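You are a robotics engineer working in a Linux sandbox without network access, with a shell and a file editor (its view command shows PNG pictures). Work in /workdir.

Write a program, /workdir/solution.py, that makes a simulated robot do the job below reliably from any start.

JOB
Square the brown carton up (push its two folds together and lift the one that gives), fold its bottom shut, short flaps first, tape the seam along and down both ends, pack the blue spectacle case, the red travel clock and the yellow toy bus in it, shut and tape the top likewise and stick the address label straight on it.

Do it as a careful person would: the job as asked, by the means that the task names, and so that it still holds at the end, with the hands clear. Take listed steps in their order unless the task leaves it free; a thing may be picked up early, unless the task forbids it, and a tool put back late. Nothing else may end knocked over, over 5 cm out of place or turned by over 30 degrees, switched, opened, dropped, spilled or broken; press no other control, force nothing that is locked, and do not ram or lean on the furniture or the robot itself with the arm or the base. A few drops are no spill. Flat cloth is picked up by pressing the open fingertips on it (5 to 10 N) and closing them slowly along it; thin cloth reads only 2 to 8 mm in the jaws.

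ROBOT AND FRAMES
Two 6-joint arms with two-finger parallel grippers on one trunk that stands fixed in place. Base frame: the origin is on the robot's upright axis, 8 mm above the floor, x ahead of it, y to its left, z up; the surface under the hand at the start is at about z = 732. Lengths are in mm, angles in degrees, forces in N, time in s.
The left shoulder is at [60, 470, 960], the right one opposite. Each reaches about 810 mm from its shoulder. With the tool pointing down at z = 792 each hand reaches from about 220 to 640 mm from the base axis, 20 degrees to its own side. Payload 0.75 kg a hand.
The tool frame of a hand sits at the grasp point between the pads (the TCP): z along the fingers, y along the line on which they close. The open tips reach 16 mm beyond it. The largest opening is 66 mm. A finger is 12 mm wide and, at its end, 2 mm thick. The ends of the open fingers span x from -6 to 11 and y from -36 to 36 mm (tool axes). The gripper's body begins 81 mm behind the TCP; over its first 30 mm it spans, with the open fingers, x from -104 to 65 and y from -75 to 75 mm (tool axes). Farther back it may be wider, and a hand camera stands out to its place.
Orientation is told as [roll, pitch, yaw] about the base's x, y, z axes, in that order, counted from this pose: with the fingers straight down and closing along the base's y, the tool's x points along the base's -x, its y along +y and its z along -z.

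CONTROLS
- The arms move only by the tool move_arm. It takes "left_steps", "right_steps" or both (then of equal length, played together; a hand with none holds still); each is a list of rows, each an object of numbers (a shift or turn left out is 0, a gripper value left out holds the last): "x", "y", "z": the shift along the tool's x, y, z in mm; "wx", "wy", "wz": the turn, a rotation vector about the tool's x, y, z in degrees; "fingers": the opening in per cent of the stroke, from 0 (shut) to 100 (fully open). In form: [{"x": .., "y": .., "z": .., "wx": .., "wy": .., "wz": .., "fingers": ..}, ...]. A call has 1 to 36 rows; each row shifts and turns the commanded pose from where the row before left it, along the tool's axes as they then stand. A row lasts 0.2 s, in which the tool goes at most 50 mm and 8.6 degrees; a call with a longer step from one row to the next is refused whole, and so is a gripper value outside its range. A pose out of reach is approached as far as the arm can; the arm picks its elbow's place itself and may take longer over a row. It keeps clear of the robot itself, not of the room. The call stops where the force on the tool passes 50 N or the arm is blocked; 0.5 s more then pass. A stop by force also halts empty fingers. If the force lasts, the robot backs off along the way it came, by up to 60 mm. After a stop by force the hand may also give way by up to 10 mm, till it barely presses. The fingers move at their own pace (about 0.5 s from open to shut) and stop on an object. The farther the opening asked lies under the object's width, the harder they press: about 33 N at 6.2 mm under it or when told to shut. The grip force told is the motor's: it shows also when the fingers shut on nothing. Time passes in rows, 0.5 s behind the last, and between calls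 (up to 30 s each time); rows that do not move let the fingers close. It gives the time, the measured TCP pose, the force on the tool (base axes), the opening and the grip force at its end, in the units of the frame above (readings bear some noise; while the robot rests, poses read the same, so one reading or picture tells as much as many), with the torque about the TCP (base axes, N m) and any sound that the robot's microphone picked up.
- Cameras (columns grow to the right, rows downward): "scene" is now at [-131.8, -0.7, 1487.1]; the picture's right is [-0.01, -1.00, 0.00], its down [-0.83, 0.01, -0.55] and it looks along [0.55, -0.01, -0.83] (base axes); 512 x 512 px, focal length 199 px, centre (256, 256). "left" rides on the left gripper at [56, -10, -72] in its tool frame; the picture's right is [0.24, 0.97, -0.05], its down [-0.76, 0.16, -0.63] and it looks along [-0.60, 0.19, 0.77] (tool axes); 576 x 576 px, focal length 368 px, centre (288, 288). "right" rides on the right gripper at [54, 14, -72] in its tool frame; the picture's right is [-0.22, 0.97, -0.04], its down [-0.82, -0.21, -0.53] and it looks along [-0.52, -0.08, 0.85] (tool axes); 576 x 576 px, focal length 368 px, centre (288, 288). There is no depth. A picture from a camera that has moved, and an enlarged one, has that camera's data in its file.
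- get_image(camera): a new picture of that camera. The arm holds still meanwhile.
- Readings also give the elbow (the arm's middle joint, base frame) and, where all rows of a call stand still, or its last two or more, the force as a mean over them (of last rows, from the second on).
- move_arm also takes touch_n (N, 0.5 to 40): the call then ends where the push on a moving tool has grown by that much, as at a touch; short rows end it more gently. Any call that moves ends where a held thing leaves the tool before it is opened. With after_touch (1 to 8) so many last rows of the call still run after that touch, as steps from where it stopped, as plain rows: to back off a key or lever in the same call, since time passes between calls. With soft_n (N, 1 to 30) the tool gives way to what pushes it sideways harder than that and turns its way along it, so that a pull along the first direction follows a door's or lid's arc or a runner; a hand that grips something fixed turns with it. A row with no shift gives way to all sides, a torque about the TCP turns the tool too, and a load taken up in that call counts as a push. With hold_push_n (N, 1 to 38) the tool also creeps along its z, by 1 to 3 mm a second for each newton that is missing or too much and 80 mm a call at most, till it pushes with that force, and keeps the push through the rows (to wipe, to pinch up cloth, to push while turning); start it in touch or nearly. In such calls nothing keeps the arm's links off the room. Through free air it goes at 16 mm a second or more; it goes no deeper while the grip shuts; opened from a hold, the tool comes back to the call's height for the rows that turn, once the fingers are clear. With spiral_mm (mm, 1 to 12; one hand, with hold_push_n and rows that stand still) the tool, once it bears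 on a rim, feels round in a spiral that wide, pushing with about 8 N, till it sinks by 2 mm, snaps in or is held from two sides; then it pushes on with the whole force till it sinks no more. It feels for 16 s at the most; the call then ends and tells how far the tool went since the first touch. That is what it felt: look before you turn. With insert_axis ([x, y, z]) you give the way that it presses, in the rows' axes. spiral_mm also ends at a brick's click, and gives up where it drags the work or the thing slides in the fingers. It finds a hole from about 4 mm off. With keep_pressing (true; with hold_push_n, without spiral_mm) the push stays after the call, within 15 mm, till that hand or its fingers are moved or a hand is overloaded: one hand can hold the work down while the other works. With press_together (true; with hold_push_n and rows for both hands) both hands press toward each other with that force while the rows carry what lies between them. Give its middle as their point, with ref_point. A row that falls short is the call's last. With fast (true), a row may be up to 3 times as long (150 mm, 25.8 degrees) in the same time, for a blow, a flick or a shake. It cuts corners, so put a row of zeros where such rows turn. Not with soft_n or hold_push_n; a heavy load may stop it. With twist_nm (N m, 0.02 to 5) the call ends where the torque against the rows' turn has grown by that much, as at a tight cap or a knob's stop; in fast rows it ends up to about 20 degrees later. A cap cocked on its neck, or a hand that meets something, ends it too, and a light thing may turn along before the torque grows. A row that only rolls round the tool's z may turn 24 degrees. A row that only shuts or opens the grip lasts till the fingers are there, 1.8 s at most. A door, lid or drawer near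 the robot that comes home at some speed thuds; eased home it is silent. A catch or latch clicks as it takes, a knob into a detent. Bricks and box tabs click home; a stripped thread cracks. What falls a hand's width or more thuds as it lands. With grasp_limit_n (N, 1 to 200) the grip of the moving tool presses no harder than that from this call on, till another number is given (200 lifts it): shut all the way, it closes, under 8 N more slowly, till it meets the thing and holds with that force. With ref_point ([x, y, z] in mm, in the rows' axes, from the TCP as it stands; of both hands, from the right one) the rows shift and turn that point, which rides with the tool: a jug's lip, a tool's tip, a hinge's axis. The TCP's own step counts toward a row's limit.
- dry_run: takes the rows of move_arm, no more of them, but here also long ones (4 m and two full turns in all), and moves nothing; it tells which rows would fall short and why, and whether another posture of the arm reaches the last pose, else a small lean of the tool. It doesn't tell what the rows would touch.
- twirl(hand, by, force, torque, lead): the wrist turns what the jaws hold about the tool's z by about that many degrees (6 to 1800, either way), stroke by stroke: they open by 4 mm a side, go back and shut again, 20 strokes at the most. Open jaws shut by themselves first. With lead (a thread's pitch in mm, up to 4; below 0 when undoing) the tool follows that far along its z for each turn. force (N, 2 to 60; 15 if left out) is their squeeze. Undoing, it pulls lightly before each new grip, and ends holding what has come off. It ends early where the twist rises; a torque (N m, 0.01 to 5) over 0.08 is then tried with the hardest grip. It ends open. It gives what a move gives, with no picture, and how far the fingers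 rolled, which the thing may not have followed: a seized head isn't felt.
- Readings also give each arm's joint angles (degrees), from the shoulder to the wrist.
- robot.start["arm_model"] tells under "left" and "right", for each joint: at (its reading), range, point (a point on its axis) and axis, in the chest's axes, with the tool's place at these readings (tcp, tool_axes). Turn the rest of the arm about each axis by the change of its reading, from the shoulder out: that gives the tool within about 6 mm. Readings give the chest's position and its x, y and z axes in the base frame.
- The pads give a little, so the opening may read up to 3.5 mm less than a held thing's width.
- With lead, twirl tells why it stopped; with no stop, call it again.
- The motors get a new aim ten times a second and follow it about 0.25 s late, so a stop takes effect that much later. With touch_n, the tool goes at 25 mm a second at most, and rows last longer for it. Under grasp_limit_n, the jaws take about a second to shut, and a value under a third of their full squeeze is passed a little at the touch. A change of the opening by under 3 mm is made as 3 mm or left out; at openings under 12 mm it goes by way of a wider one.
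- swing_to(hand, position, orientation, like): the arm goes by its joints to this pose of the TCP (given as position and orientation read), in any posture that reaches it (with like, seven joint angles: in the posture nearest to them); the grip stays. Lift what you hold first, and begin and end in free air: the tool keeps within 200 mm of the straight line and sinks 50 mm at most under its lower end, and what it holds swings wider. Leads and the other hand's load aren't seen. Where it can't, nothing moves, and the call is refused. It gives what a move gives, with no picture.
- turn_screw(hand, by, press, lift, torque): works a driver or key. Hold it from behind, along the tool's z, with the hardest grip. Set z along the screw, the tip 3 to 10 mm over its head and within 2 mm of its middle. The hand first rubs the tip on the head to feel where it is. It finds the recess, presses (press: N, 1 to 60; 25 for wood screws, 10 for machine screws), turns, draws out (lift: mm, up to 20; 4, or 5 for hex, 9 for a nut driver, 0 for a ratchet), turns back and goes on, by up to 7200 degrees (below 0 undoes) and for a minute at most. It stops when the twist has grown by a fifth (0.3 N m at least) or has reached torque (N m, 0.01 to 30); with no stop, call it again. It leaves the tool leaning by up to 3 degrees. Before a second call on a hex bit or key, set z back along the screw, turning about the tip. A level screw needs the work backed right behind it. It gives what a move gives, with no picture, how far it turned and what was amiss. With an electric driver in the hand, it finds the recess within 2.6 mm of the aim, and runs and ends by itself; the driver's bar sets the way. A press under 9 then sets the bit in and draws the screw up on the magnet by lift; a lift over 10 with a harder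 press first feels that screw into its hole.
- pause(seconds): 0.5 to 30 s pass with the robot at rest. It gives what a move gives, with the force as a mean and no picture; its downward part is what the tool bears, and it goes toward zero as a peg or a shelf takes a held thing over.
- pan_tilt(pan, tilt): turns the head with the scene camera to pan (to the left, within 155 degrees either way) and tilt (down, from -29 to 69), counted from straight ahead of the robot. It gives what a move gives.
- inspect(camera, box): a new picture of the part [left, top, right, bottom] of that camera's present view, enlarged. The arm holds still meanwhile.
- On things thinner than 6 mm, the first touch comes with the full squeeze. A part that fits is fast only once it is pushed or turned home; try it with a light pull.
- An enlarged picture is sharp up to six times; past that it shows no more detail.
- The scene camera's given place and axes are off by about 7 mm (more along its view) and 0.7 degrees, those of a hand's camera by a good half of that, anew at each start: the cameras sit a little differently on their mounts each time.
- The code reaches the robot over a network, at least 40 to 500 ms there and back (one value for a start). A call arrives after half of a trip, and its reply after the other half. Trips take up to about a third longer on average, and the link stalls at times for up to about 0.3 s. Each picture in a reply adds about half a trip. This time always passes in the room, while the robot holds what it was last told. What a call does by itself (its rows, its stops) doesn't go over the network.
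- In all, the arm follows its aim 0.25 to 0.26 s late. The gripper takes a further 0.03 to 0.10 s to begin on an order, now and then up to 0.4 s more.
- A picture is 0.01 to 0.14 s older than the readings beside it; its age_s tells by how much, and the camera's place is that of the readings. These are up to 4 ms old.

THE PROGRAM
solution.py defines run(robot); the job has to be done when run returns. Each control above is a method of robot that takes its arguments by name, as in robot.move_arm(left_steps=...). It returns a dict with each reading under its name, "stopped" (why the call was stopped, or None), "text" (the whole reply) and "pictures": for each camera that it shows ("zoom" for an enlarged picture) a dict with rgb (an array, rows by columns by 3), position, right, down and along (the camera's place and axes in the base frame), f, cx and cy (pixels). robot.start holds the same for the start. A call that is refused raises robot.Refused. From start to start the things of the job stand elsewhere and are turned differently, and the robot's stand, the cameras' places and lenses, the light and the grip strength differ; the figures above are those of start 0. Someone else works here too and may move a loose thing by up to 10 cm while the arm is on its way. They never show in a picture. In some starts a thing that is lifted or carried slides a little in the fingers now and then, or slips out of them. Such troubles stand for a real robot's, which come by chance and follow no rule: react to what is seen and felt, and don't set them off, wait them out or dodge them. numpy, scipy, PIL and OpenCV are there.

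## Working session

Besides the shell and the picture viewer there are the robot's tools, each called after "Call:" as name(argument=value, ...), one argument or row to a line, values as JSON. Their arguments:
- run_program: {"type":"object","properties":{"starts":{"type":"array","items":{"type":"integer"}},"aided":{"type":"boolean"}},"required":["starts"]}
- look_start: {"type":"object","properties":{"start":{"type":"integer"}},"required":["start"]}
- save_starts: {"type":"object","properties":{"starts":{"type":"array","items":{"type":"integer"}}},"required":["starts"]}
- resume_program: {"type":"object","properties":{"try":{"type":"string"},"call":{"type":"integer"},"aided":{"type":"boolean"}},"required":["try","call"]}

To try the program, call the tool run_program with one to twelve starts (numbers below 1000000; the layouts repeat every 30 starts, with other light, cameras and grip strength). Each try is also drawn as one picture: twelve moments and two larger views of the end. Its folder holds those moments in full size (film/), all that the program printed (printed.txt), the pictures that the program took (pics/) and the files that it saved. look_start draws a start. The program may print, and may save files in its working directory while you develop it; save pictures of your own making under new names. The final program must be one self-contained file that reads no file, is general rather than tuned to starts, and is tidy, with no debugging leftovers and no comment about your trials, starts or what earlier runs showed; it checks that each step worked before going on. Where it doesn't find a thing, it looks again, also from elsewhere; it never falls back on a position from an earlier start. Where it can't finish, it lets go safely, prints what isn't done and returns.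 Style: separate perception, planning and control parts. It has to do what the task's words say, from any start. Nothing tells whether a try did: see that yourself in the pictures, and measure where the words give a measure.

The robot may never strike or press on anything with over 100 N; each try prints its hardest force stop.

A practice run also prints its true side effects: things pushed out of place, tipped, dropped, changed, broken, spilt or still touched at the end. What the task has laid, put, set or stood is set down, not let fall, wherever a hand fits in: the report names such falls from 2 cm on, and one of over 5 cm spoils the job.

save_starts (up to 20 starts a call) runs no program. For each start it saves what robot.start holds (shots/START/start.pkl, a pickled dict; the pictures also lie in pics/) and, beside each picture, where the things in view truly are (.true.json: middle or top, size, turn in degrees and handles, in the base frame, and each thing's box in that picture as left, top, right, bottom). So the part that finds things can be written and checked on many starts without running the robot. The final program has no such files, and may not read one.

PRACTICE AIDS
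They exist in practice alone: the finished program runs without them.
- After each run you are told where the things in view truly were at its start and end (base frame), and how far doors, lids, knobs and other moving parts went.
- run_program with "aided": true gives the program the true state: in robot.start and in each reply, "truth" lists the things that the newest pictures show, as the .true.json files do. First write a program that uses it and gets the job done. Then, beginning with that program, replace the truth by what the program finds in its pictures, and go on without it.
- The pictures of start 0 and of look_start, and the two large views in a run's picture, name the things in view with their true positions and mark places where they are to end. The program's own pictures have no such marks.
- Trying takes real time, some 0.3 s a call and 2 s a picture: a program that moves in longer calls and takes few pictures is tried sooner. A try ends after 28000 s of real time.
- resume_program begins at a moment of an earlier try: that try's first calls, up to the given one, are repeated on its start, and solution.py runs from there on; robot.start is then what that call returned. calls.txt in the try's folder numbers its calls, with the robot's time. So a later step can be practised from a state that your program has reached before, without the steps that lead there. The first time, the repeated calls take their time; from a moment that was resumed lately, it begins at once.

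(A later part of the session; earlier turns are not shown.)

View /workdir/tmp/m.png

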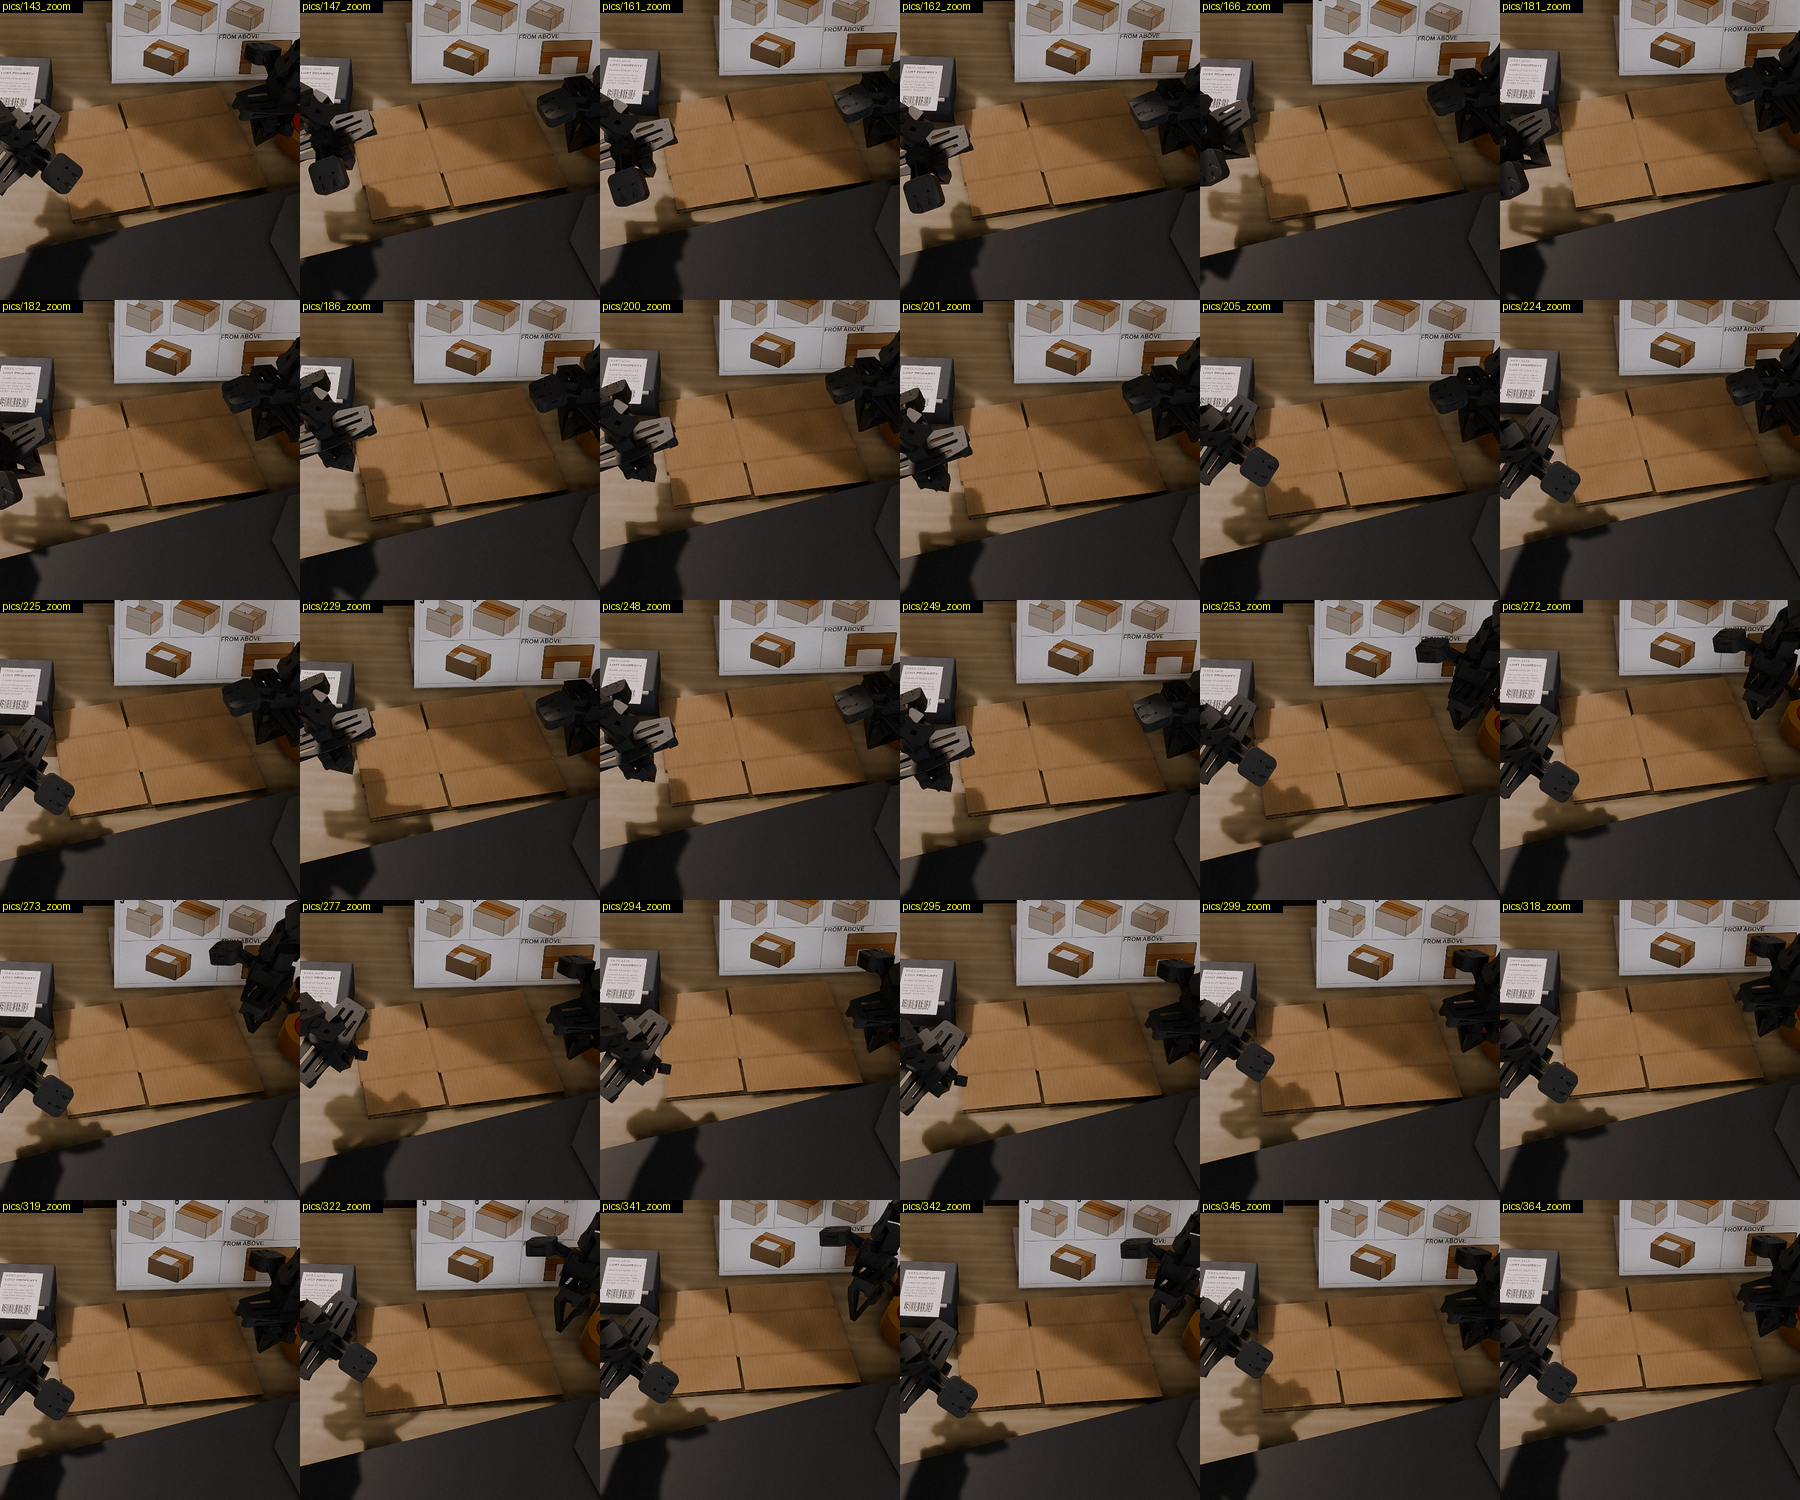

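```bash
cd /workdir; cat src/i_plan_steps.py | sed -n 195,337p; cat dev/slide.py; cat dev/stubs.py
```

```text
def plan_slide(scene, end, force, options):
    """The flat carton with its middle slid to a frame, and goals for the hands that get it there.

    An option tells where on the edge and which way each hand pushes, as (x, y, z, heading) from the carton's middle."""
    @functools.lru_cache(maxsize=None)
    def shove(side, spot):
        frames = [start.toward(end, share) @ upright(*spot) for share in np.linspace(0, 1, 5)]
        return plan_shove(scene, side, frames, force)

    carton, start = scene.carton, amid(scene.carton)
    if not can_slide(carton, end, Blocks(scene.boxes())):
        return Choice(None, 0.0)
    best = best_of(options, least(lambda spots: (1.5 * shove(*each).slack - 0.3 for each in spots.items())))
    moved = carton._replace(base=end @ start.inverse() @ carton.base)
    return best and Choice((moved, {side: shove(side, spot).option for side, spot in best.option.items()}), best.slack)


def nudged(start, spot):
    """Where the flat carton's middle gets to when a finger pushes square to its edge for a short way."""
    push = upright(*spot)
    lever = np.cross(push.p, push.R[:, 0])[2]
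    travel = 60 / (1 + abs(lever) / 150)
    return start @ upright(*(travel * push.R[:, 0]), np.degrees(lever * travel / FRICTION_RADIUS ** 2))


def plan_sliding(scene, place):
    """How to bring the flat carton toward a place: clamped by its ends or, if that is cramped, nudged along.

    At need it is nudged toward the left hand, for only both hands can draw it away from the robot."""
    def cost(frame):
        return np.dot(frame.gap(goal), (1, 3)) + max(goal.p[0] - frame.p[0], 0)

    def worth(stage):
        return plan_slide(scene, *stage).slack / 0.45 * min((cost(start) - cost(stage[0])) / min(cost(start), 60), 1)

    start, goal, half, offsets = amid(scene.carton), amid(place), (LENGTH + WIDTH) / 2, either_way(102, 34)
    clamps = [{'left': (-half, y, 0, 0), 'right': (half, y + skew, 0, 180)}
              for y, skew in around(offsets, offsets) if y + skew in offsets]
    spots = [(half, y, 0, push) for y in offsets for push in (165, 180)]
    spots += [(x, -sign * (DEPTH / 2 + FLAP), 0, 90 * sign) for x in either_way(150, 50) for sign in (1, -1)]
    nudges = [(nudged(start, spot), 0.0, [{'right': spot}]) for spot in spots]
    stages = [(start.toward(goal, share) @ upright(aside, 0, 0, 0), 4.0, clamps)
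              for share, aside in ((0.6, 0), (1, 30), (0.6, 40), (0.3, 0), (0.3, 30), (0.6, -40), (0.3, -30))]
    stages += sorted(nudges, key=lambda stage: cost(stage[0]))
    stages = [(goal, 4.0, clamps)] + [stage for stage in stages if cost(stage[0]) < cost(start) - 15]
    best = best_of(stages, worth) or best_of(nudges[:6], lambda stage: 0.1 * plan_slide(scene, *stage).slack)
    return best and best._replace(option=plan_slide(scene, *best.option).option)


DRAG_PUSH = 10.0


def plan_drag(side, start, end, boxes):
    """Poses for a hand that comes down on something, slides it from frame to frame under its fingertips and rises."""
    radial = heading((start.p + end.p) / 2 - Kinematics(side).shoulder)
    spots = [start.p + 30 * UP, *np.linspace(start.p, end.p, 4), end.p + 25 * UP]
    options = (tool_axes(radial - SIDES[side] * turn, lean, roll)
               for lean, turn, roll in around((20, 30, 10, 40, 50), (30, 0, -30), (0, 60, -60)))
    return Room(side, boxes, 0).choose([tip_pose(spot, axes) for spot in spots] for axes in options)


def item_grasp(thing, lean, cant=0.0):
    """The tool's pose, in an item's frame, that takes it across its width."""
    axes = rot_x(cant) @ tool_axes(0, lean)
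    height = max({CASE: 12.0, BUS: 20.0, CLOCK: 6.0}[thing.kind], 3 + 35 * abs(sin(cant)) + 5 * abs(sin(lean)))
    return tip_pose(height * UP + 9 * axes[:, 2] * (1, 1, 0), axes)


def room_for_item(scene, thing):
    return Room('left', scene.boxes(but=[thing.kind]) + [scene.carton.box, scene.top(12)])


def is_under_label(scene, thing):
    return scene.overhang.distance(thing.outline() + 60 * UP).min() < 2


def plan_item_grasp(scene, thing):
    """Any grasp, in the item's frame, with which the left hand can pick it up."""
    if is_under_label(scene, thing):
        return Choice(None, 0.0)
    room = room_for_item(scene, thing)
    grasps = (thing.pose.inverse() @ alike.pose @ item_grasp(thing, *tilt)
              for tilt in around(either_way(40, 10), either_way(10, 10)) for alike in thing.turns())
    return best_of(grasps, lambda grasp: room.slack(from_above(thing.pose @ grasp), 6))


def resting_slacks(scene, thing, gap):
    """What has to hold for a thing to lie on the table, apart from the rest and in view."""
    blocks, points = Blocks(scene.boxes(but=[thing.key]) + [scene.carton.box]), thing.outline()
    yield scene.edge_distance(points).min() / 30 - 0.5
    yield blocks.gaps(points).min() / gap - 0.6
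    yield blocks.hide(EYE, points).mean() < 0.2


def plan_aside(scene, thing, then=None):
    """A grasp for the left hand, and a free place for the item away from the work, also in a later scene."""
    grasp = plan_item_grasp(scene, thing)
    if not grasp:
        return grasp
    room, later = room_for_item(scene, thing), room_for_item(then or scene, thing)

    def slacks(moved):
        yield from resting_slacks(scene, moved, 25)
        yield room.slack(from_above(moved.pose @ grasp.option))
        yield max(later.slack(from_above(alike.pose @ item_grasp(thing, 25))) for alike in moved.turns())

    places = sorted(scene.places((380, 300), 200, 25), key=lambda place: norm(place[:2] - (360, 330)))
    moved = best_of((thing._replace(pose=upright(*place, thing.pose.yaw + turn))
                     for place in places for turn in either_way(75, 25)), least(slacks))
    return moved and Choice((grasp.option, moved.option.pose), min(grasp.slack, moved.slack))


def plan_shift(scene, thing, slacks):
    """Where a thing can be slid straight to, such that what slacks(moved) yields holds."""
    blocks, points = Blocks(scene.boxes(but=[thing.key]) + [scene.carton.box]), thing.outline()
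    needed = np.minimum(blocks.gaps(points) - 2, 10)

    def all_slacks(moved):
        shift = moved.pose.p - thing.pose.p
        yield from resting_slacks(scene, moved, 15)
        yield all((blocks.gaps(points + share * shift) >= needed).all() for share in (0.2, 0.4, 0.6, 0.8))
        yield from slacks(moved)

    return best_of((thing._replace(pose=thing.pose.shifted(rot_z(way) @ EX * far))
                    for far in (60, 100, 140, 190) for way in range(0, 360, 20)), least(all_slacks))


def plan_pull(scene, thing, side='left', graspable=None):
    """Where a thing that cannot be picked up is to be slid under a hand's fingertips, and the poses for that."""
    def dragging(moved):
        return plan_drag(side, top, top.shifted(moved.pose.p - thing.pose.p), boxes)

    def slacks(moved):
        yield dragging(moved).slack
        short = thing._replace(pose=moved.pose.shifted(12 * unit(thing.pose.p - moved.pose.p)))
        yield graspable(short) if graspable else plan_item_grasp(scene, short).slack

    boxes, part = scene.boxes(but=[thing.key]) + [scene.carton.box], thing.boxes()[0]
    top = part.pose @ upright(*(part.low + part.high)[:2] / 2, part.high[2], 0)
    plan = plan_shift(scene, thing, slacks)
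    return plan and plan._replace(option=(plan.option, dragging(plan.option).option))


from cp import *
import time
lib.log=lambda *a:None
rng=np.random.default_rng(int(sys.argv[1])); res=[]
for k in range(int(sys.argv[2])):
    job=load_job('148_start315',83); sc=job.scene; c=sc.carton
    sc.carton=c._replace(base=upright(*(c.base.p+(*rng.normal(0,(7,12)),0)),c.base.yaw+rng.normal(0,2)))
    noise=np.random.default_rng(k+100*int(sys.argv[1])); s=''
    for i in range(14):
        plan=plan_flat_place(sc)
        if not plan: s+='P!'; break
        place,way=plan.option
        if way: sc.taken|=set(way); continue
        if place is sc.carton: s+='.'; break
        sl=plan_sliding(sc,place)
        if job.gun_hinders(sl,lambda x: plan_sliding(x,place)):
            g=plan_gun_rest(sc,carrying_grasps(sc,sc.things[GUN]),GUN,lambda gun:Blocks(gun.boxes()).gaps(sc.carton.base.at([(LENGTH + WIDTH) * EX])).min() / 50 - 2.8)
            s+=f'G{sl.slack:.1f}/{g.slack:.1f}'; job.gun_is_out=True
            if g: sc.things[GUN]=g.option[1]
            continue
        if not sl: s+='S!'; break
        moved,ways=sl.option; s+='n' if len(ways)==1 else 'C'
        a,b=amid(sc.carton),amid(moved)
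        e=upright(*(a.p+(b.p-a.p)*noise.uniform(.75,1.1)+(*noise.normal((-6,0),5),0)),a.yaw+(b.yaw-a.yaw)*noise.uniform(.6,1.6)+noise.normal(0,1.5)) if len(ways)==1 else upright(*(b.p+(*noise.normal(0,5,2),0)),b.yaw+noise.normal(0,1.5))
        sc.carton=moved._replace(base=e@b.inverse()@moved.base)
    print(s,end=' ',flush=True)
print()
job.check_hold=lambda *a:True
sc.look_at_gun=lambda g:g
sc.seam_is_taped=lambda:True
sc.look_at_label=lambda g:Thing(LABEL,g,np.ones(3),1)
def _mk():
    done=set(); rel=job.release
    def release(side,w):
        if side=='left' and sc.carton.box.distance(job.arms['left'].tip)<0: done.add(job.held[side][0])
        rel(side,w)
    job.release=release; sc.is_packed=lambda k:k in done
_mk()
sc.is_gone=lambda k:False
lib.shows_tape=lambda *a:True
job.rig.hand_view=lambda s:None
sc.look_at_label=lambda g:g
Track.GIVE=0
```

```bash
cd /workdir; f=$(ls runs/149_start231/pics/*.png | head -28 | tail -12); python3 dev/mont.py 4 450 $f; cat src/h_plan.py; cat src/k_plan_pack.py | sed -n 1,85p
```

```text
# ======================================================================================
# Planning: room for an arm
# ======================================================================================

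def around(*ranges):
    """All combinations of some values, each range given with its best value first; the best come first."""
    ranks = grid(*[np.arange(len(values)) for values in ranges])
    order = np.argsort(((ranks / np.maximum(ranks.max(0), 2)) ** 2).sum(1), kind='stable')
    return [tuple(values[k] for values, k in zip(ranges, rank)) for rank in ranks[order]]


def either_way(reach, step):
    return sorted(steps(reach, step), key=abs)


class Choice(namedtuple('Choice', 'option slack')):
    """An option with its slack: 1 or more is ample, at 0 or less it will not do and the choice is false."""

    def __bool__(self):
        return bool(self.slack > 0)

    @property
    def needed(self):
        """The option, where the job cannot go on without one."""
        if not self:
            raise Cramped('there is no room for the hands')
        return self.option


def best_of(options, slack):
    """The first option with ample slack. The more fair ones have been seen, the less will do."""
    best, fair = Choice(None, 0.0), 0
    for option in options:
        choice = Choice(option, slack(option))
        best = max(best, choice, key=lambda each: each.slack)
        if best.slack * (1 + fair / 4) >= 1:
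            break
        fair += bool(choice)
    return best


def least(slacks):
    """Make one slack of those that a generator yields, ending at the first that will not do."""
    def slack(option):
        lowest = 1.0
        for value in slacks(option):
            lowest = min(lowest, float(value))
            if lowest <= 0:
                break
        return lowest
    return slack


class Room:
    """What one arm, with its hand and its load, has to keep clear of."""

    def __init__(self, side, boxes, width=WIDEST, load=NO_LOAD):
        self.arm, self.blocks = Kinematics(side), Blocks(boxes)
        self.hand = np.vstack([hand_points(round(width))] + [edge_points(box.corners(), 35) for box in load.boxes])

    def gaps(self, q):
        tool, joints, _ = self.arm.chain(q)
        ends = link_box(joints[2], joints[3], 32).corners()
        forearm = np.linspace(ends[::2], ends[1::2], 8).reshape(-1, 3)
        return self.blocks.gaps(np.vstack([tool.at(self.hand), forearm]))

    def slack(self, way, gap=12.0):
        """1 or more where a way is well within reach and clear by the gap, 0 or less where it is not at all."""
        angles = [self.arm.inverse(goal.pose) for goal in as_goals(way)]
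        slack = min(map(self.arm.margin, angles)) / 12
        if slack <= 0 or np.abs(np.diff(angles, axis=0)).max(initial=0) > 170:
            return 0.0
        return min(slack, min(self.gaps(q).min() for q in angles) / gap)

    def choose(self, options, gap=12.0):
        """The best of some ways."""
        return best_of(options, lambda way: self.slack(way, gap))

    def _raised(self, q, shift):
        raised = self.arm.inverse(self.arm.forward(q).shifted(shift), q)
        raised[2] = max(raised[2], CRANK + 20)
        return raised if self.arm.margin(raised) > 0 and np.abs(raised - q).max() < 60 else vec(*raised[:3], *q[3:])

    def _detours(self, start, goal):
        yield []
        for lift in (50, 100, 170, 250):
            first, last = self._raised(start, lift * UP), self._raised(goal, lift * UP)
            yield from ([last], [first], [first, last])
        chance = np.random.default_rng(0)
        for _ in range(150):
            first, middle, last = (self._raised(q, chance.uniform((-spread, -spread, 0), (spread, spread, 2 * spread)))
                                   for q, spread in ((start, 60), ((start + goal) / 2, 170), (goal, 60)))
            yield [first, middle, last]

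    def _spaced(self, corners):
        path = []
        for a, b in zip(corners, corners[1:]):
            poses = [self.arm.forward(q) for q in np.linspace(a, b, 5)]
            rows = max(np.max(np.divide(p.gap(n), (32, 6.4))) for p, n in zip(poses, poses[1:])) * 4
            path += list(np.linspace(a, b, int(max(rows, np.abs(b - a).max() / 12)) + 2)[1:])
        return path

    def route(self, start, pose):
        """Poses that lead from some joint angles to a pose, giving all things a berth."""
        goal = self.arm.inverse(pose)
        ends = [(self.arm.forward(q).p, self.gaps(q)) for q in (start, goal)]

        def is_clear(q, slope, berth):
            here = self.arm.forward(q).p
            needed = np.min([gaps - 5 + slope * norm(here - end) for end, gaps in ends], 0)
            return (self.gaps(q) >= np.minimum(needed, berth)).all()

        for care in ((0.25, 30), (0, 30), (0, 14), (0, 3)):
            for detour in self._detours(start, goal):
                path = self._spaced([start, *detour, goal])
                if all(is_clear(q, *care) for q in path):
                    return [self.arm.forward(q) for q in path]
        raise Trouble(f'there is no free way for the {self.arm.side} hand')


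def raised(side, pose, height):
    """A pose with the fingertips straight above another's, and the hand leaning as far as its reach asks."""
    arm, tip = Kinematics(side), pose.at(TIP) + height * UP
    outward = rot_z(heading(tip - arm.shoulder))
    poses = [tip_pose(tip, outward @ rot_y(-lean) @ outward.T @ pose.R) for lean in range(0, 25, 3)]
    return best_of(poses, lambda each: arm.margin(arm.inverse(each)) / 6).option or poses[0]


def choose_ways(ways, boxes, width=WIDEST):
    """For each hand the best of the ways that ways(side) yields."""
    chosen, slack = {}, 1.0
    for side in SIDES:
        choice = Room(side, boxes, width).choose(ways(side))
        if not choice:
            return choice
        chosen[side], slack = choice.option, min(slack, choice.slack)
    return Choice(chosen, slack)


# ======================================================================================
# Planning: packing and labelling
# ======================================================================================

# Each item's place across the carton and over the table, and the cant that lets the hand past the walls.
# The case and the bus lie side by side, the clock on both of them.
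PACKED = {CASE: (21, 18, 8), BUS: (-36, 12, -14), CLOCK: (-6, 46, 0)}
PACKING_LEANS = (20, 24, 28, 31)


def packing_places(thing, lean):
    """How far right of the carton's middle the leaning hand has room, and the item is to lie.

    The case goes right up to the end wall, out of the left flap's way."""
    hand = max(1.7 * lean - 31, 8)
    return hand, LENGTH / 2 - thing.size[0] / 2 if thing.kind is CASE else hand


def packed_pose(carton, thing, lean):
    """Where an item is let go. The hand is wider than the carton, and would wedge if it sank below the rim."""
    y, z, cant = PACKED[thing.kind]
    z += 0.8 * (lean - PACKING_LEANS[0]) * bool(cant)
    return carton.base @ Pose(vec(packing_places(thing, lean)[1], y, z), rot_x(cant))


def packing_grasp(thing, lean):
    return item_grasp(thing, lean).shifted(np.subtract(*packing_places(thing, lean)) * EX)


def packing_way(carton, thing, lean):
    """The left hand's poses from above the flaps down to an item's place."""
    tool = packed_pose(carton, thing, lean) @ packing_grasp(thing, lean)
    inside = tool.shifted(-12 * (thing.kind is CASE) * carton.base.R[:, 0])
    return [raised('left', inside, 195), raised('left', inside, 120), inside.shifted(30 * UP), tool]


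def packing_slack(carton, boxes, thing, lean):
    return Room('left', boxes).slack(packing_way(carton, thing, lean)[2:])


def plan_packing(scene, thing):
    """The item, turned as the left hand is to take it, and the hand's lean."""
    room = room_for_item(scene, thing)

    def slacks(option):
        yield not is_under_label(scene, thing)
        yield room.slack(from_above(option[0].pose @ packing_grasp(*option)), 6)
        yield packing_slack(scene.carton, scene.fixtures(), *option)

    return best_of(((alike, lean) for lean in PACKING_LEANS for alike in thing.turns()), least(slacks))


def while_packing(scene, site):
    return scene.imagined(site._replace(flaps=vec(SPREAD, 0, SPREAD, 0)))


def hemmed_in(scene, site):
    """The items that can be moved now, but could not be picked up with the open carton at a site."""
    then = while_packing(scene, site)
    return [thing.kind for thing in scene.lying(ITEMS) if not plan_item_grasp(then, thing)
            and (plan_aside(scene, thing, then) if plan_item_grasp(scene, thing) else plan_pull(scene, thing))]


LABEL_HELD = 17.0                   # how much of the label's free end is between the fingers
LABEL_PLACE = upright(0, 20, BOARD, 0)      # in the rim's frame
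HELD_LABEL = Load([Box(upright(0, 0, 0, 0), vec(-45, -30, 0), vec(45, 30, 115))], 0.0, TIP, TIP)


class LabelGrip(namedtuple('LabelGrip', 'turn lean roll')):
    """How the left hand pinches the label's free end. That is stiff, so the leaning fingers hold it a bit high."""

    def poses(self, label, shifts):
        axes = tool_axes(0, self.lean, self.roll) @ rot_y(self.turn)
        return [label @ tip_pose((LABEL_HELD - LABEL_LENGTH / 2 + x, 0, z), axes) for x, z in shifts]

    def taking(self, scene):
        label = scene.things[LABEL].pose.shifted(FEEDER_HEIGHT * UP)
        return self.poses(label, ((-40, 40), (-36, -1), (0, -1), (0, 5), (-10, 16), (-20, 80)))

    def laying(self, place):
        """From above and then in an arc about the label's far end, which comes down first."""
        free = LABEL_LENGTH - LABEL_HELD
        arc = [(free * (1 - cos(angle)), free * sin(angle) + 2) for angle in (30, 20, 10, 3)]
        return self.poses(place, [(arc[0][0], 100)] + arc)
```

View /workdir/tmp/m.png

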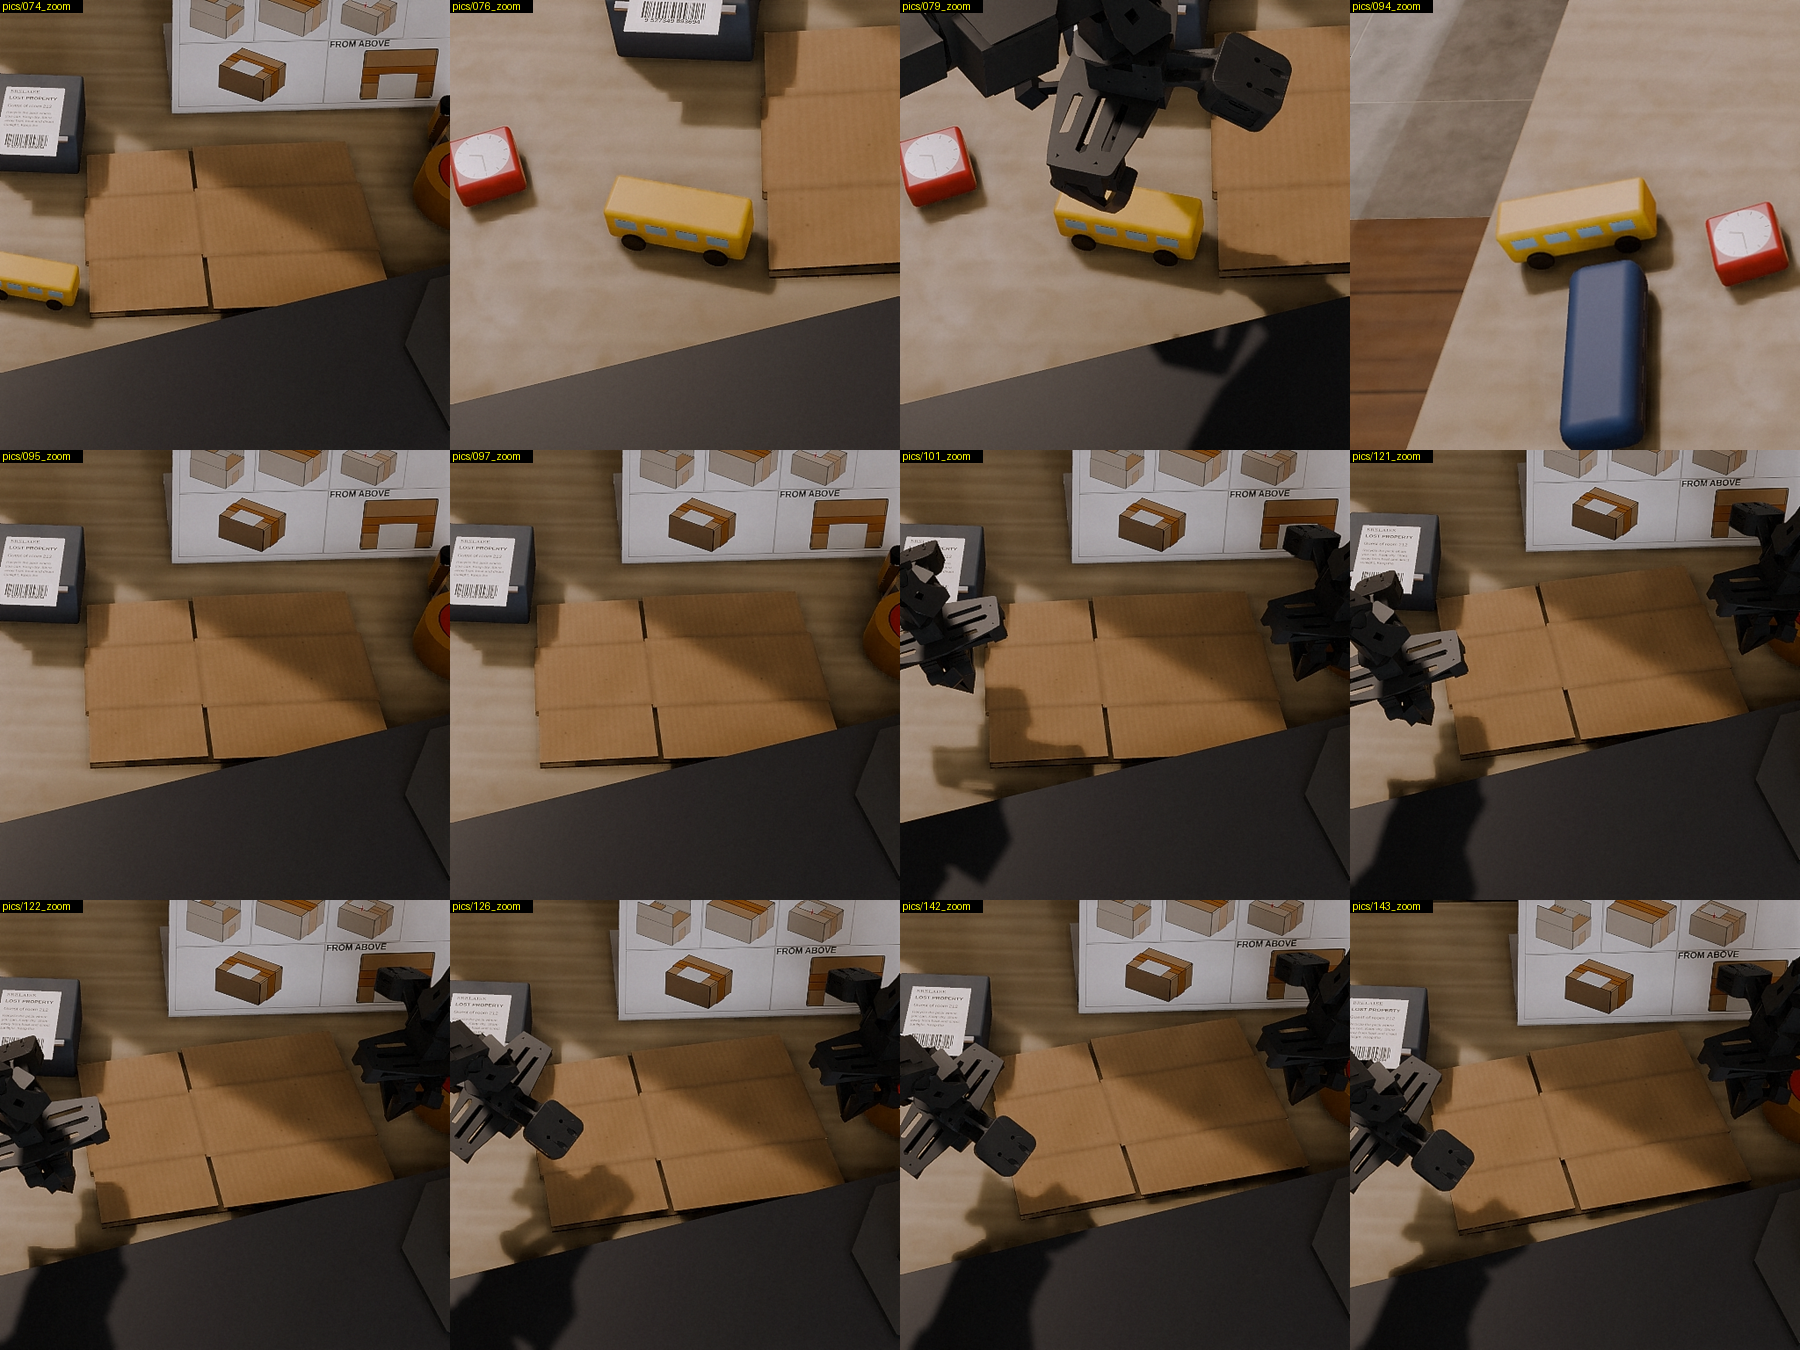

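```bash
cd /workdir; grep -n "room\|felt\|== " runs/148_start321/log.txt | head -30; cat dev/cp.py; grep -n "def outline" -A8 src/f_carton.py; grep -n "class Blocks" -A32 src/a_geom.py
```

```text
31:== get_ready done #62 t=119
36:room 0.73 [-18, 7, 12] bus
59:room 0.73 [-18, 7, 12]
64:felt [1.1, 1.6]
83:room 0.55 [-5, 12, 7]
89:felt [1.0, 0.1]
104:room 0.72 [-14, 9, -1]
111:felt [1.0, -0.8]
126:room 1.33 [0, 0, 0]
148:== square_up done #159 t=368
166:== stand_up done #178 t=440
211:== shut_bottom done #228 t=582
318:== tape_bottom done #306 t=806
382:== drop1 done #353 t=935
516:== drop2 done #467 t=1231
601:== drop3 done #534 t=1401
import sys; sys.path.insert(0,'/workdir/dev')
import lib
from lib import *
class _U(pickle.Unpickler):
    def persistent_load(s,k): return None if k=='robot' else getattr(lib,k)
def load_job(run,name):
    n,d=_U(open(glob.glob(f'/workdir/runs/{run}/cp_{name}.pkl')[0],'rb')).load(); j=Job.__new__(Job); j.__dict__.update(d); j.scene.__dict__.setdefault("gun_droops",False); return j
76:    def outline(self):
77-        """Points along the edges of the board."""
78-        return self.base.at(carton_outline(self.lying, round(self.corner), tuple(np.round(self.flaps)), self.under))
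79-
80-    @property
81-    def shut(self):
82-        return self.flaps.min() > 85
83-
84-    @property
128:class Blocks:
129-    """Several boxes, to be tested against many points at once."""
130-
131-    def __init__(self, boxes):
132-        self.axes = np.array([box.pose.R for box in boxes])
133-        self.middles = np.array([box.pose.at((box.low + box.high) / 2) for box in boxes])[:, None]
134-        self.halves = np.array([(box.high - box.low) / 2 for box in boxes])[:, None]
135-
136-    def gaps(self, points):
137-        """For each box, how far the nearest point is from it; negative if one is inside."""
138-        beyond = np.abs((points - self.middles) @ self.axes) - self.halves
139-        return (np.sqrt((np.maximum(beyond, 0) ** 2).sum(2)) + np.minimum(beyond.max(2), 0)).min(1)
140-
141-    def hide(self, eye, points):
142-        """Which points lie behind a box, seen from an eye."""
143-        origin, rays = (eye - self.middles) @ self.axes, (points - eye) @ self.axes + 1e-9
144-        inset = np.sign(rays) * (self.halves - 0.3)
145-        enter, leave = ((-inset - origin) / rays).max(2), ((inset - origin) / rays).min(2)
146-        return (enter < np.minimum(leave, 1)).any(0)
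147-
148-
149-class Trouble(Exception):
150-    """A step of the job cannot be carried on."""
151-
152-
153-class Cramped(Trouble):
154-    """There is no plan for a step that keeps within reach and clear of the other things."""
155-
156-
157-class Mishap(Trouble):
158-    """Something has been moved, missed or lost from the fingers, and the step can begin anew."""
159-
160-
```

```bash
cd /workdir; grep -n "def carton_outline" -B2 -A10 src/f_carton.py; sed -n 56,128p runs/148_start321/log.txt | grep -v "^#\|^ *move" | cut -c1-150 | head -40; ls runs/148_start321/ | grep cp_ | sort -t_ -k2 -n | tr '\n' ' ' | cut -c1-700
```

```text
117-
118-@functools.lru_cache(maxsize=None)
119:def carton_outline(*shape):
120-    """The points lie closest at the foot and at the label's height, where a corner could get between them."""
121-    carton = Carton(upright(0, 0, 0, 0), *shape)
122-    coarse, fine = (np.vstack([edge_points(solid, spacing) for solid in carton.solids()]) for spacing in (40, 6))
123-    foot = fine[fine[:, 2] < 5]
124-    points = np.vstack([foot, foot + 60 * (carton.corner > 45) * UP, coarse])
125-    points = points[np.argsort(-np.linalg.norm(points - coarse.mean(0), axis=1))]
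126-    return points[np.unique(np.round(points / 12), axis=0, return_index=True)[1]]
127-
128-
129-def match_carton(edges, guess, reach, turn, shear, bend):
  carton q=0.29 len=3022 [351, -213, 749] yaw -102.4 corner 3.5 [0, 0, 0, 0]
  carton q=0.29 len=3238 [353, -214, 749] yaw -102.4 corner 2.0 [0, 0, 0, 0]
room 0.73 [-18, 7, 12]
  carton q=0.31 len=2990 [353, -214, 749] yaw -102.4 corner 2.0 [0, 0, 0, 0]
felt [1.1, 1.6]
  carton q=0.29 len=3031 [352, -217, 749] yaw -96.8 corner 3.2 [0, 0, 0, 0]
  carton q=0.29 len=3064 [353, -217, 749] yaw -96.8 corner 2.0 [0, 0, 0, 0]
room 0.55 [-5, 12, 7]
  carton q=0.30 len=3071 [353, -217, 749] yaw -96.8 corner 2.0 [0, 0, 0, 0]
felt [1.0, 0.1]
  carton q=0.32 len=3443 [363, -213, 749] yaw -94.1 corner 3.0 [0, 0, 0, 0]
  carton q=0.32 len=3437 [363, -214, 749] yaw -94.1 corner 2.0 [0, 0, 0, 0]
room 0.72 [-14, 9, -1]
  carton q=0.33 len=3129 [363, -214, 749] yaw -94.0 corner 2.0 [0, 0, 0, 0]
felt [1.0, -0.8]
  carton q=0.33 len=2997 [360, -206, 749] yaw -97.5 corner 3.1 [0, 0, 0, 0]
  carton q=0.33 len=2960 [361, -207, 749] yaw -97.5 corner 2.0 [0, 0, 0, 0]
room 1.33 [0, 0, 0]
  carton q=0.32 len=3447 [361, -207, 749] yaw -97.5 corner 2.0 [0, 0, 0, 0]
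cp_drop1.pkl cp_drop2.pkl cp_drop3.pkl cp_get_ready.pkl cp_shut_bottom.pkl cp_square_up.pkl cp_stand_up.pkl cp_tape_bottom.pkl cp_5.pkl cp_6.pkl cp_7.pkl cp_59.pkl cp_60.pkl cp_61.pkl cp_62.pkl cp_63.pkl cp_64.pkl cp_67.pkl cp_80.pkl cp_81.pkl cp_82.pkl cp_86.pkl cp_103.pkl cp_104.pkl cp_107.pkl cp_121.pkl cp_122.pkl cp_125.pkl cp_140.pkl cp_141.pkl cp_144.pkl cp_158.pkl cp_161.pkl cp_164.pkl cp_177.pkl cp_180.pkl cp_188.pkl cp_191.pkl cp_207.pkl cp_210.pkl cp_227.pkl cp_228.pkl cp_230.pkl cp_244.pkl cp_246.pkl cp_252.pkl cp_254.pkl cp_285.pkl cp_287.pkl cp_301.pkl cp_302.pkl cp_303.pkl cp_305.pkl cp_307.pkl cp_309.pkl cp_318.pkl cp_319.pkl cp_320.pkl cp_322.pkl cp_328.pkl cp_335.pkl cp_337.
```

```bash
cd /workdir/dev; cat > t231.py <<'EOF'
from cp import *
lib.log=lambda *a:None
job=load_job('148_start321',82); sc=job.scene; c=sc.carton
for k,t in sc.things.items(): print(k.name,f0(t.pose.p),round(t.pose.yaw))
for x,y,yaw in ((354,-213,-102),(389,-216,-101),(372,-216,-97)):
    sc.carton=c._replace(base=upright(*(c.base.p+(x-353,y+214,0)),c.base.yaw)); 
    m=sc.carton.base.at((LENGTH/2,0,0)); sc.carton=c._replace(base=upright(*m,yaw)@upright(-LENGTH/2,0,0,0))
    plan=plan_flat_place(sc); place,way=plan.option
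    a,b=amid(sc.carton),amid(place); print('base',f0(sc.carton.base.p),'goal',f0(b.p-a.p),b.yaw-a.yaw,round(plan.slack,2),way)
    sl=plan_sliding(sc,place); b=amid(sl.option[0]); print(' stage',f0(b.p-a.p),round(b.yaw-a.yaw),len(sl.option[1]),sl.slack)
    pts=a.local(sc.carton.outline()); B=Blocks(sc.boxes())
    for s in np.linspace(0,1,6): print('  ',f0(B.gaps(a.toward(b,s).at(pts))))
EOF
OMP_NUM_THREADS=1 python3 t231.py
```

```text
leaflet [489, -476, 747] -14
table [443, -338, 747] -14
address label [505, -74, 747] -18
spectacle case [333, 212, 747] -2
travel clock [404, 108, 747] 7
toy bus [455, 227, 747] -94
tape gun [121, -637, 747] 11
base [374, -109, 747] goal [-17, 5, 0] 12.0 0.73 []
 stage [-17, 5, 0] 12 2 2.2222222222222223
   [59, 4, 49, 42, 483, 83, 66, 56, 118, 157, 102, 276, 290, 185]
   [58, 0, 47, 43, 481, 82, 68, 58, 123, 156, 107, 279, 289, 185]
   [56, -3, 45, 44, 479, 82, 70, 59, 128, 155, 112, 283, 288, 185]
   [53, -4, 44, 45, 478, 81, 73, 61, 134, 153, 117, 286, 285, 184]
   [51, 3, 43, 46, 478, 81, 75, 63, 140, 152, 121, 287, 283, 181]
   [49, 12, 42, 48, 478, 81, 77, 64, 145, 152, 125, 284, 277, 179]
base [407, -112, 747] goal [-29, 9, 0] 6.0 0.72 []
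 stage [-29, 9, 0] 6 2 2.2222222222222223
   [27, -5, 46, 63, 501, 94, 70, 61, 122, 161, 107, 279, 286, 182]
   [30, -7, 45, 61, 497, 93, 71, 61, 125, 160, 110, 280, 286, 182]
   [32, -7, 45, 59, 493, 91, 72, 62, 128, 160, 112, 280, 285, 182]
   [34, -7, 43, 57, 489, 90, 74, 63, 131, 160, 115, 281, 284, 182]
   [37, -7, 42, 56, 485, 89, 75, 64, 134, 160, 117, 281, 283, 181]
   [39, -7, 42, 54, 482, 87, 77, 65, 138, 159, 120, 282, 280, 180]
base [383, -111, 747] goal [-17, 10, 0] 2.0 0.72 []
 stage [-17, 10, 0] 2 2 1.877821525098455
   [28, -7, 45, 62, 497, 90, 69, 57, 126, 155, 108, 288, 290, 188]
   [30, -7, 43, 60, 494, 89, 70, 59, 128, 156, 111, 286, 288, 186]
   [32, -7, 43, 59, 490, 89, 72, 60, 131, 157, 113, 285, 286, 184]
   [35, -7, 42, 57, 487, 88, 73, 62, 133, 157, 115, 284, 284, 183]
   [37, -7, 42, 55, 485, 88, 75, 64, 135, 158, 118, 283, 283, 181]
   [39, -7, 42, 54, 482, 87, 77, 65, 138, 159, 120, 282, 280, 180]
```

```bash
cd /workdir; cat > tmp/e.py <<'EOF'
import sys; sys.path.insert(0,'/workdir/dev')
from sub import *
between('i_', 'def can_slide(', 'def plan_flat_place', '''def plan_passage(carton, end, blocks):
    """Frames that take the flat carton's middle to an end: straight, by a step aside, or at worst brushing things."""
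    def is_clear(frame, berth):
        needed = np.minimum(at_first - 2 + frame.gap(start)[0] / 4, berth)
        return (blocks.gaps(frame.at(points)) >= needed).all()

    start = amid(carton)
    points = start.local(carton.outline()) + 10 * UP
    at_first = blocks.gaps(start.at(points))
    if is_clear(end, 7):
        straight = [start.toward(end, share) for share in np.linspace(0, 1, 9)]
        for berth, aside in itertools.product((12, 5, -3), (0, -20, 20, -40, 40, -60)):
            frames = [frame @ upright(0, aside, 0, 0) for frame in straight]
            if all(is_clear(frame, berth) for frame in frames[1:-1]):
                return Choice([start, *frames[::2], end] if aside else frames[::2], 1.0 if berth > 0 else 0.2)
    return Choice(None, 0.0)


''')
sub('i_', "yield can_slide(carton, amid(moved), Blocks(boxes))", "yield plan_passage(carton, amid(moved), Blocks(boxes)).slack")
sub('i_', '''        frames = [start.toward(end, share) @ upright(*spot) for share in np.linspace(0, 1, 5)]
        return plan_shove(scene, side, frames, force)

    carton, start = scene.carton, amid(scene.carton)
    if not can_slide(carton, end, Blocks(scene.boxes())):
        return Choice(None, 0.0)
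''', '''        return plan_shove(scene, side, [frame @ upright(*spot) for frame in passage.option], force)

    carton, passage = scene.carton, plan_passage(scene.carton, end, Blocks(scene.boxes()), 60 * bool(force))
    if not passage:
        return passage
''')
sub('i_', '''    moved = carton._replace(base=end @ start.inverse() @ carton.base)
    return best and Choice((moved, {side: shove(side, spot).option for side, spot in best.option.items()}), best.slack)
''', '''    if not best:
        return best
    moved = carton._replace(base=end @ amid(carton).inverse() @ carton.base)
    ways = {side: shove(side, spot).option for side, spot in best.option.items()}
    return Choice((moved, ways), min(best.slack, passage.slack))
''')
sub('i_', "def plan_passage(carton, end, blocks):", "def plan_passage(carton, end, blocks, leeway=60):")
sub('i_', "(0, -20, 20, -40, 40, -60))", "either_way(leeway, 20))")
EOF
python3 tmp/e.py; grep -n "def steps" -A4 src/a_geom.py; cat dev/lib.py | head -20; cd dev; cat >> t231.py <<'EOF'
    p=plan_passage(sc.carton,b,B); print([ (f0(f.p-a.p)[:2], round(B.gaps(f.at(pts+10*UP))[1])) for f in p.option],p.slack)
EOF
time OMP_NUM_THREADS=1 python3 t231.py | grep -v "^   \["
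```

```text
"""exec the src modules into the importing namespace"""
import glob, sys, pickle, json, os
_src=''.join(open(f).read() for f in sorted(glob.glob('/workdir/src/[a-y]_*.py')))
open('/workdir/tmp/_all.py','w').write(_src)
exec(compile(_src,'/workdir/tmp/_all.py','exec'))
from PIL import Image
np.set_printoptions(precision=2,suppress=True,linewidth=200)
def R_from_rpy(rpy): return Rotation.from_euler('xyz', rpy, degrees=True).as_matrix() @ TOOL_DOWN
def six(q7): return np.array(q7, float)[[0, 1, 3, 4, 5, 6]]
def f1(v): return np.round(np.asarray(v, float), 1).tolist()
def montage(ims,cols,path='/workdir/tmp/m.png'):
    h=max(i.shape[0] for i in ims); w=max(i.shape[1] for i in ims); rows=-(-len(ims)//cols)
    m=np.zeros((rows*h,cols*w,3),np.uint8)
    for k,i in enumerate(ims):
        if i.ndim==2: i=np.dstack([i]*3)
        m[k//cols*h:k//cols*h+i.shape[0],k%cols*w:k%cols*w+i.shape[1]]=i
    Image.fromarray(m).save(path)
def load_pic(path,errors=None):
    d=pickle.load(open(path[:-4]+'.pkl','rb')); p=Picture(np.array(Image.open(path[:-4]+'.png')),Pose(*d['cam']),d['f'],d['c'])
    if errors is not None: p=p.corrected(errors)
leaflet [489, -476, 747] -14
table [443, -338, 747] -14
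address label [505, -74, 747] -18
spectacle case [333, 212, 747] -2
travel clock [404, 108, 747] 7
toy bus [455, 227, 747] -94
tape gun [121, -637, 747] 11
base [374, -109, 747] goal [-17, 5, 0] 12.0 0.73 []
 stage [-17, 5, 0] 12 2 1.8618854008107726
[([0, 0], 4), ([-59, 12], 21), ([-64, 11], 33), ([-68, 9], 46), ([-73, 7], 59), ([-77, 5], 72), ([-17, 5], 12)] 1.0
base [407, -112, 747] goal [-49, -11, 0] 6.0 0.34 []
 stage [-49, -11, 0] 6 2 2.122231294905368
[([0, 0], -6), ([-12, -3], -2), ([-24, -5], 2), ([-37, -8], 6), ([-49, -11], 10)] 1.0
base [383, -111, 747] goal [-6, 10, 0] 12.0 0.7 []
 stage [-6, 10, 0] 12 2 1.44937347819673
[([0, 0], -8), ([-60, 7], 10), ([-61, 7], 21), ([-63, 6], 31), ([-65, 6], 41), ([-66, 5], 50), ([-6, 10], -6)] 1.0
real	0m6.052s
user	0m5.957s
sys	0m0.060s
```

```bash
cd /workdir; grep -n "site\|room\|== \|Once\|found" runs/148_start322/log.txt | head -30;  ls runs | grep -E "start(22|52|82|112|142|172|202|322)$" | tr '\n' ' '; f=$(ls runs/149_start232/pics/*.png | tail -3; ls runs/149_start232/pics/*zoom.png | head -3 ); python3 dev/mont.py 3 500 $f
```

```text
33:== get_ready done #68 t=123
38:room 0.84 [2, -9, 17]
63:room 1.54 [0, 0, 0]
81:== square_up done #107 t=232
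84:site [365, -90, -44]
100:== stand_up done #126 t=300
146:== shut_bottom done #177 t=433
149:found tape gun ([444, -452, 768], 56, np.float64(1.13))
215:found tape gun ([446, -444, 768], 54, np.float64(1.1))
224:== tape_bottom done #230 t=604
227:found tape gun ([447, -446, 768], 57, np.float64(1.13))
238:PRINT Once more, since the right hand has missed or lost what it was to hold.
241:found tape gun ([512, -243, 768], -132, np.float64(0.95))
256:PRINT Once more, since the tape gun had to be laid ready.
259:found tape gun ([484, -294, 768], -132, np.float64(1.12))
274:PRINT Once more, since the tape gun had to be laid ready.
277:found tape gun ([422, -520, 768], 33, np.float64(1.14))
295:found tape gun ([446, -451, 768], 56, np.float64(1.13))
299:== drop1 done #296 t=760
302:found tape gun ([446, -452, 768], 57, np.float64(1.12))
315:PRINT Once more, since the right hand has missed or lost what it was to hold.
318:found tape gun ([554, -489, 768], 101, np.float64(1.11))
322:found tape gun ([553, -489, 768], 101, np.float64(1.17))
326:found tape gun ([554, -489, 768], 101, np.float64(1.05))
341:PRINT Once more, since the tape gun was not at its place.
344:found tape gun ([443, -453, 768], 57, np.float64(1.12))
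348:== drop2 done #332 t=855
351:found tape gun ([443, -453, 768], 58, np.float64(1.11))
363:PRINT Once more, since the right hand has missed or lost what it was to hold.
366:found tape gun ([574, -363, 768], 136, np.float64(1.1))
042_start22 043_start22 044_start22 069_start22 071_start22 077_start22 078_start22 081_start22 082_start22 084_start22 089_start22 125_start52 136_start172 148_start322 
```

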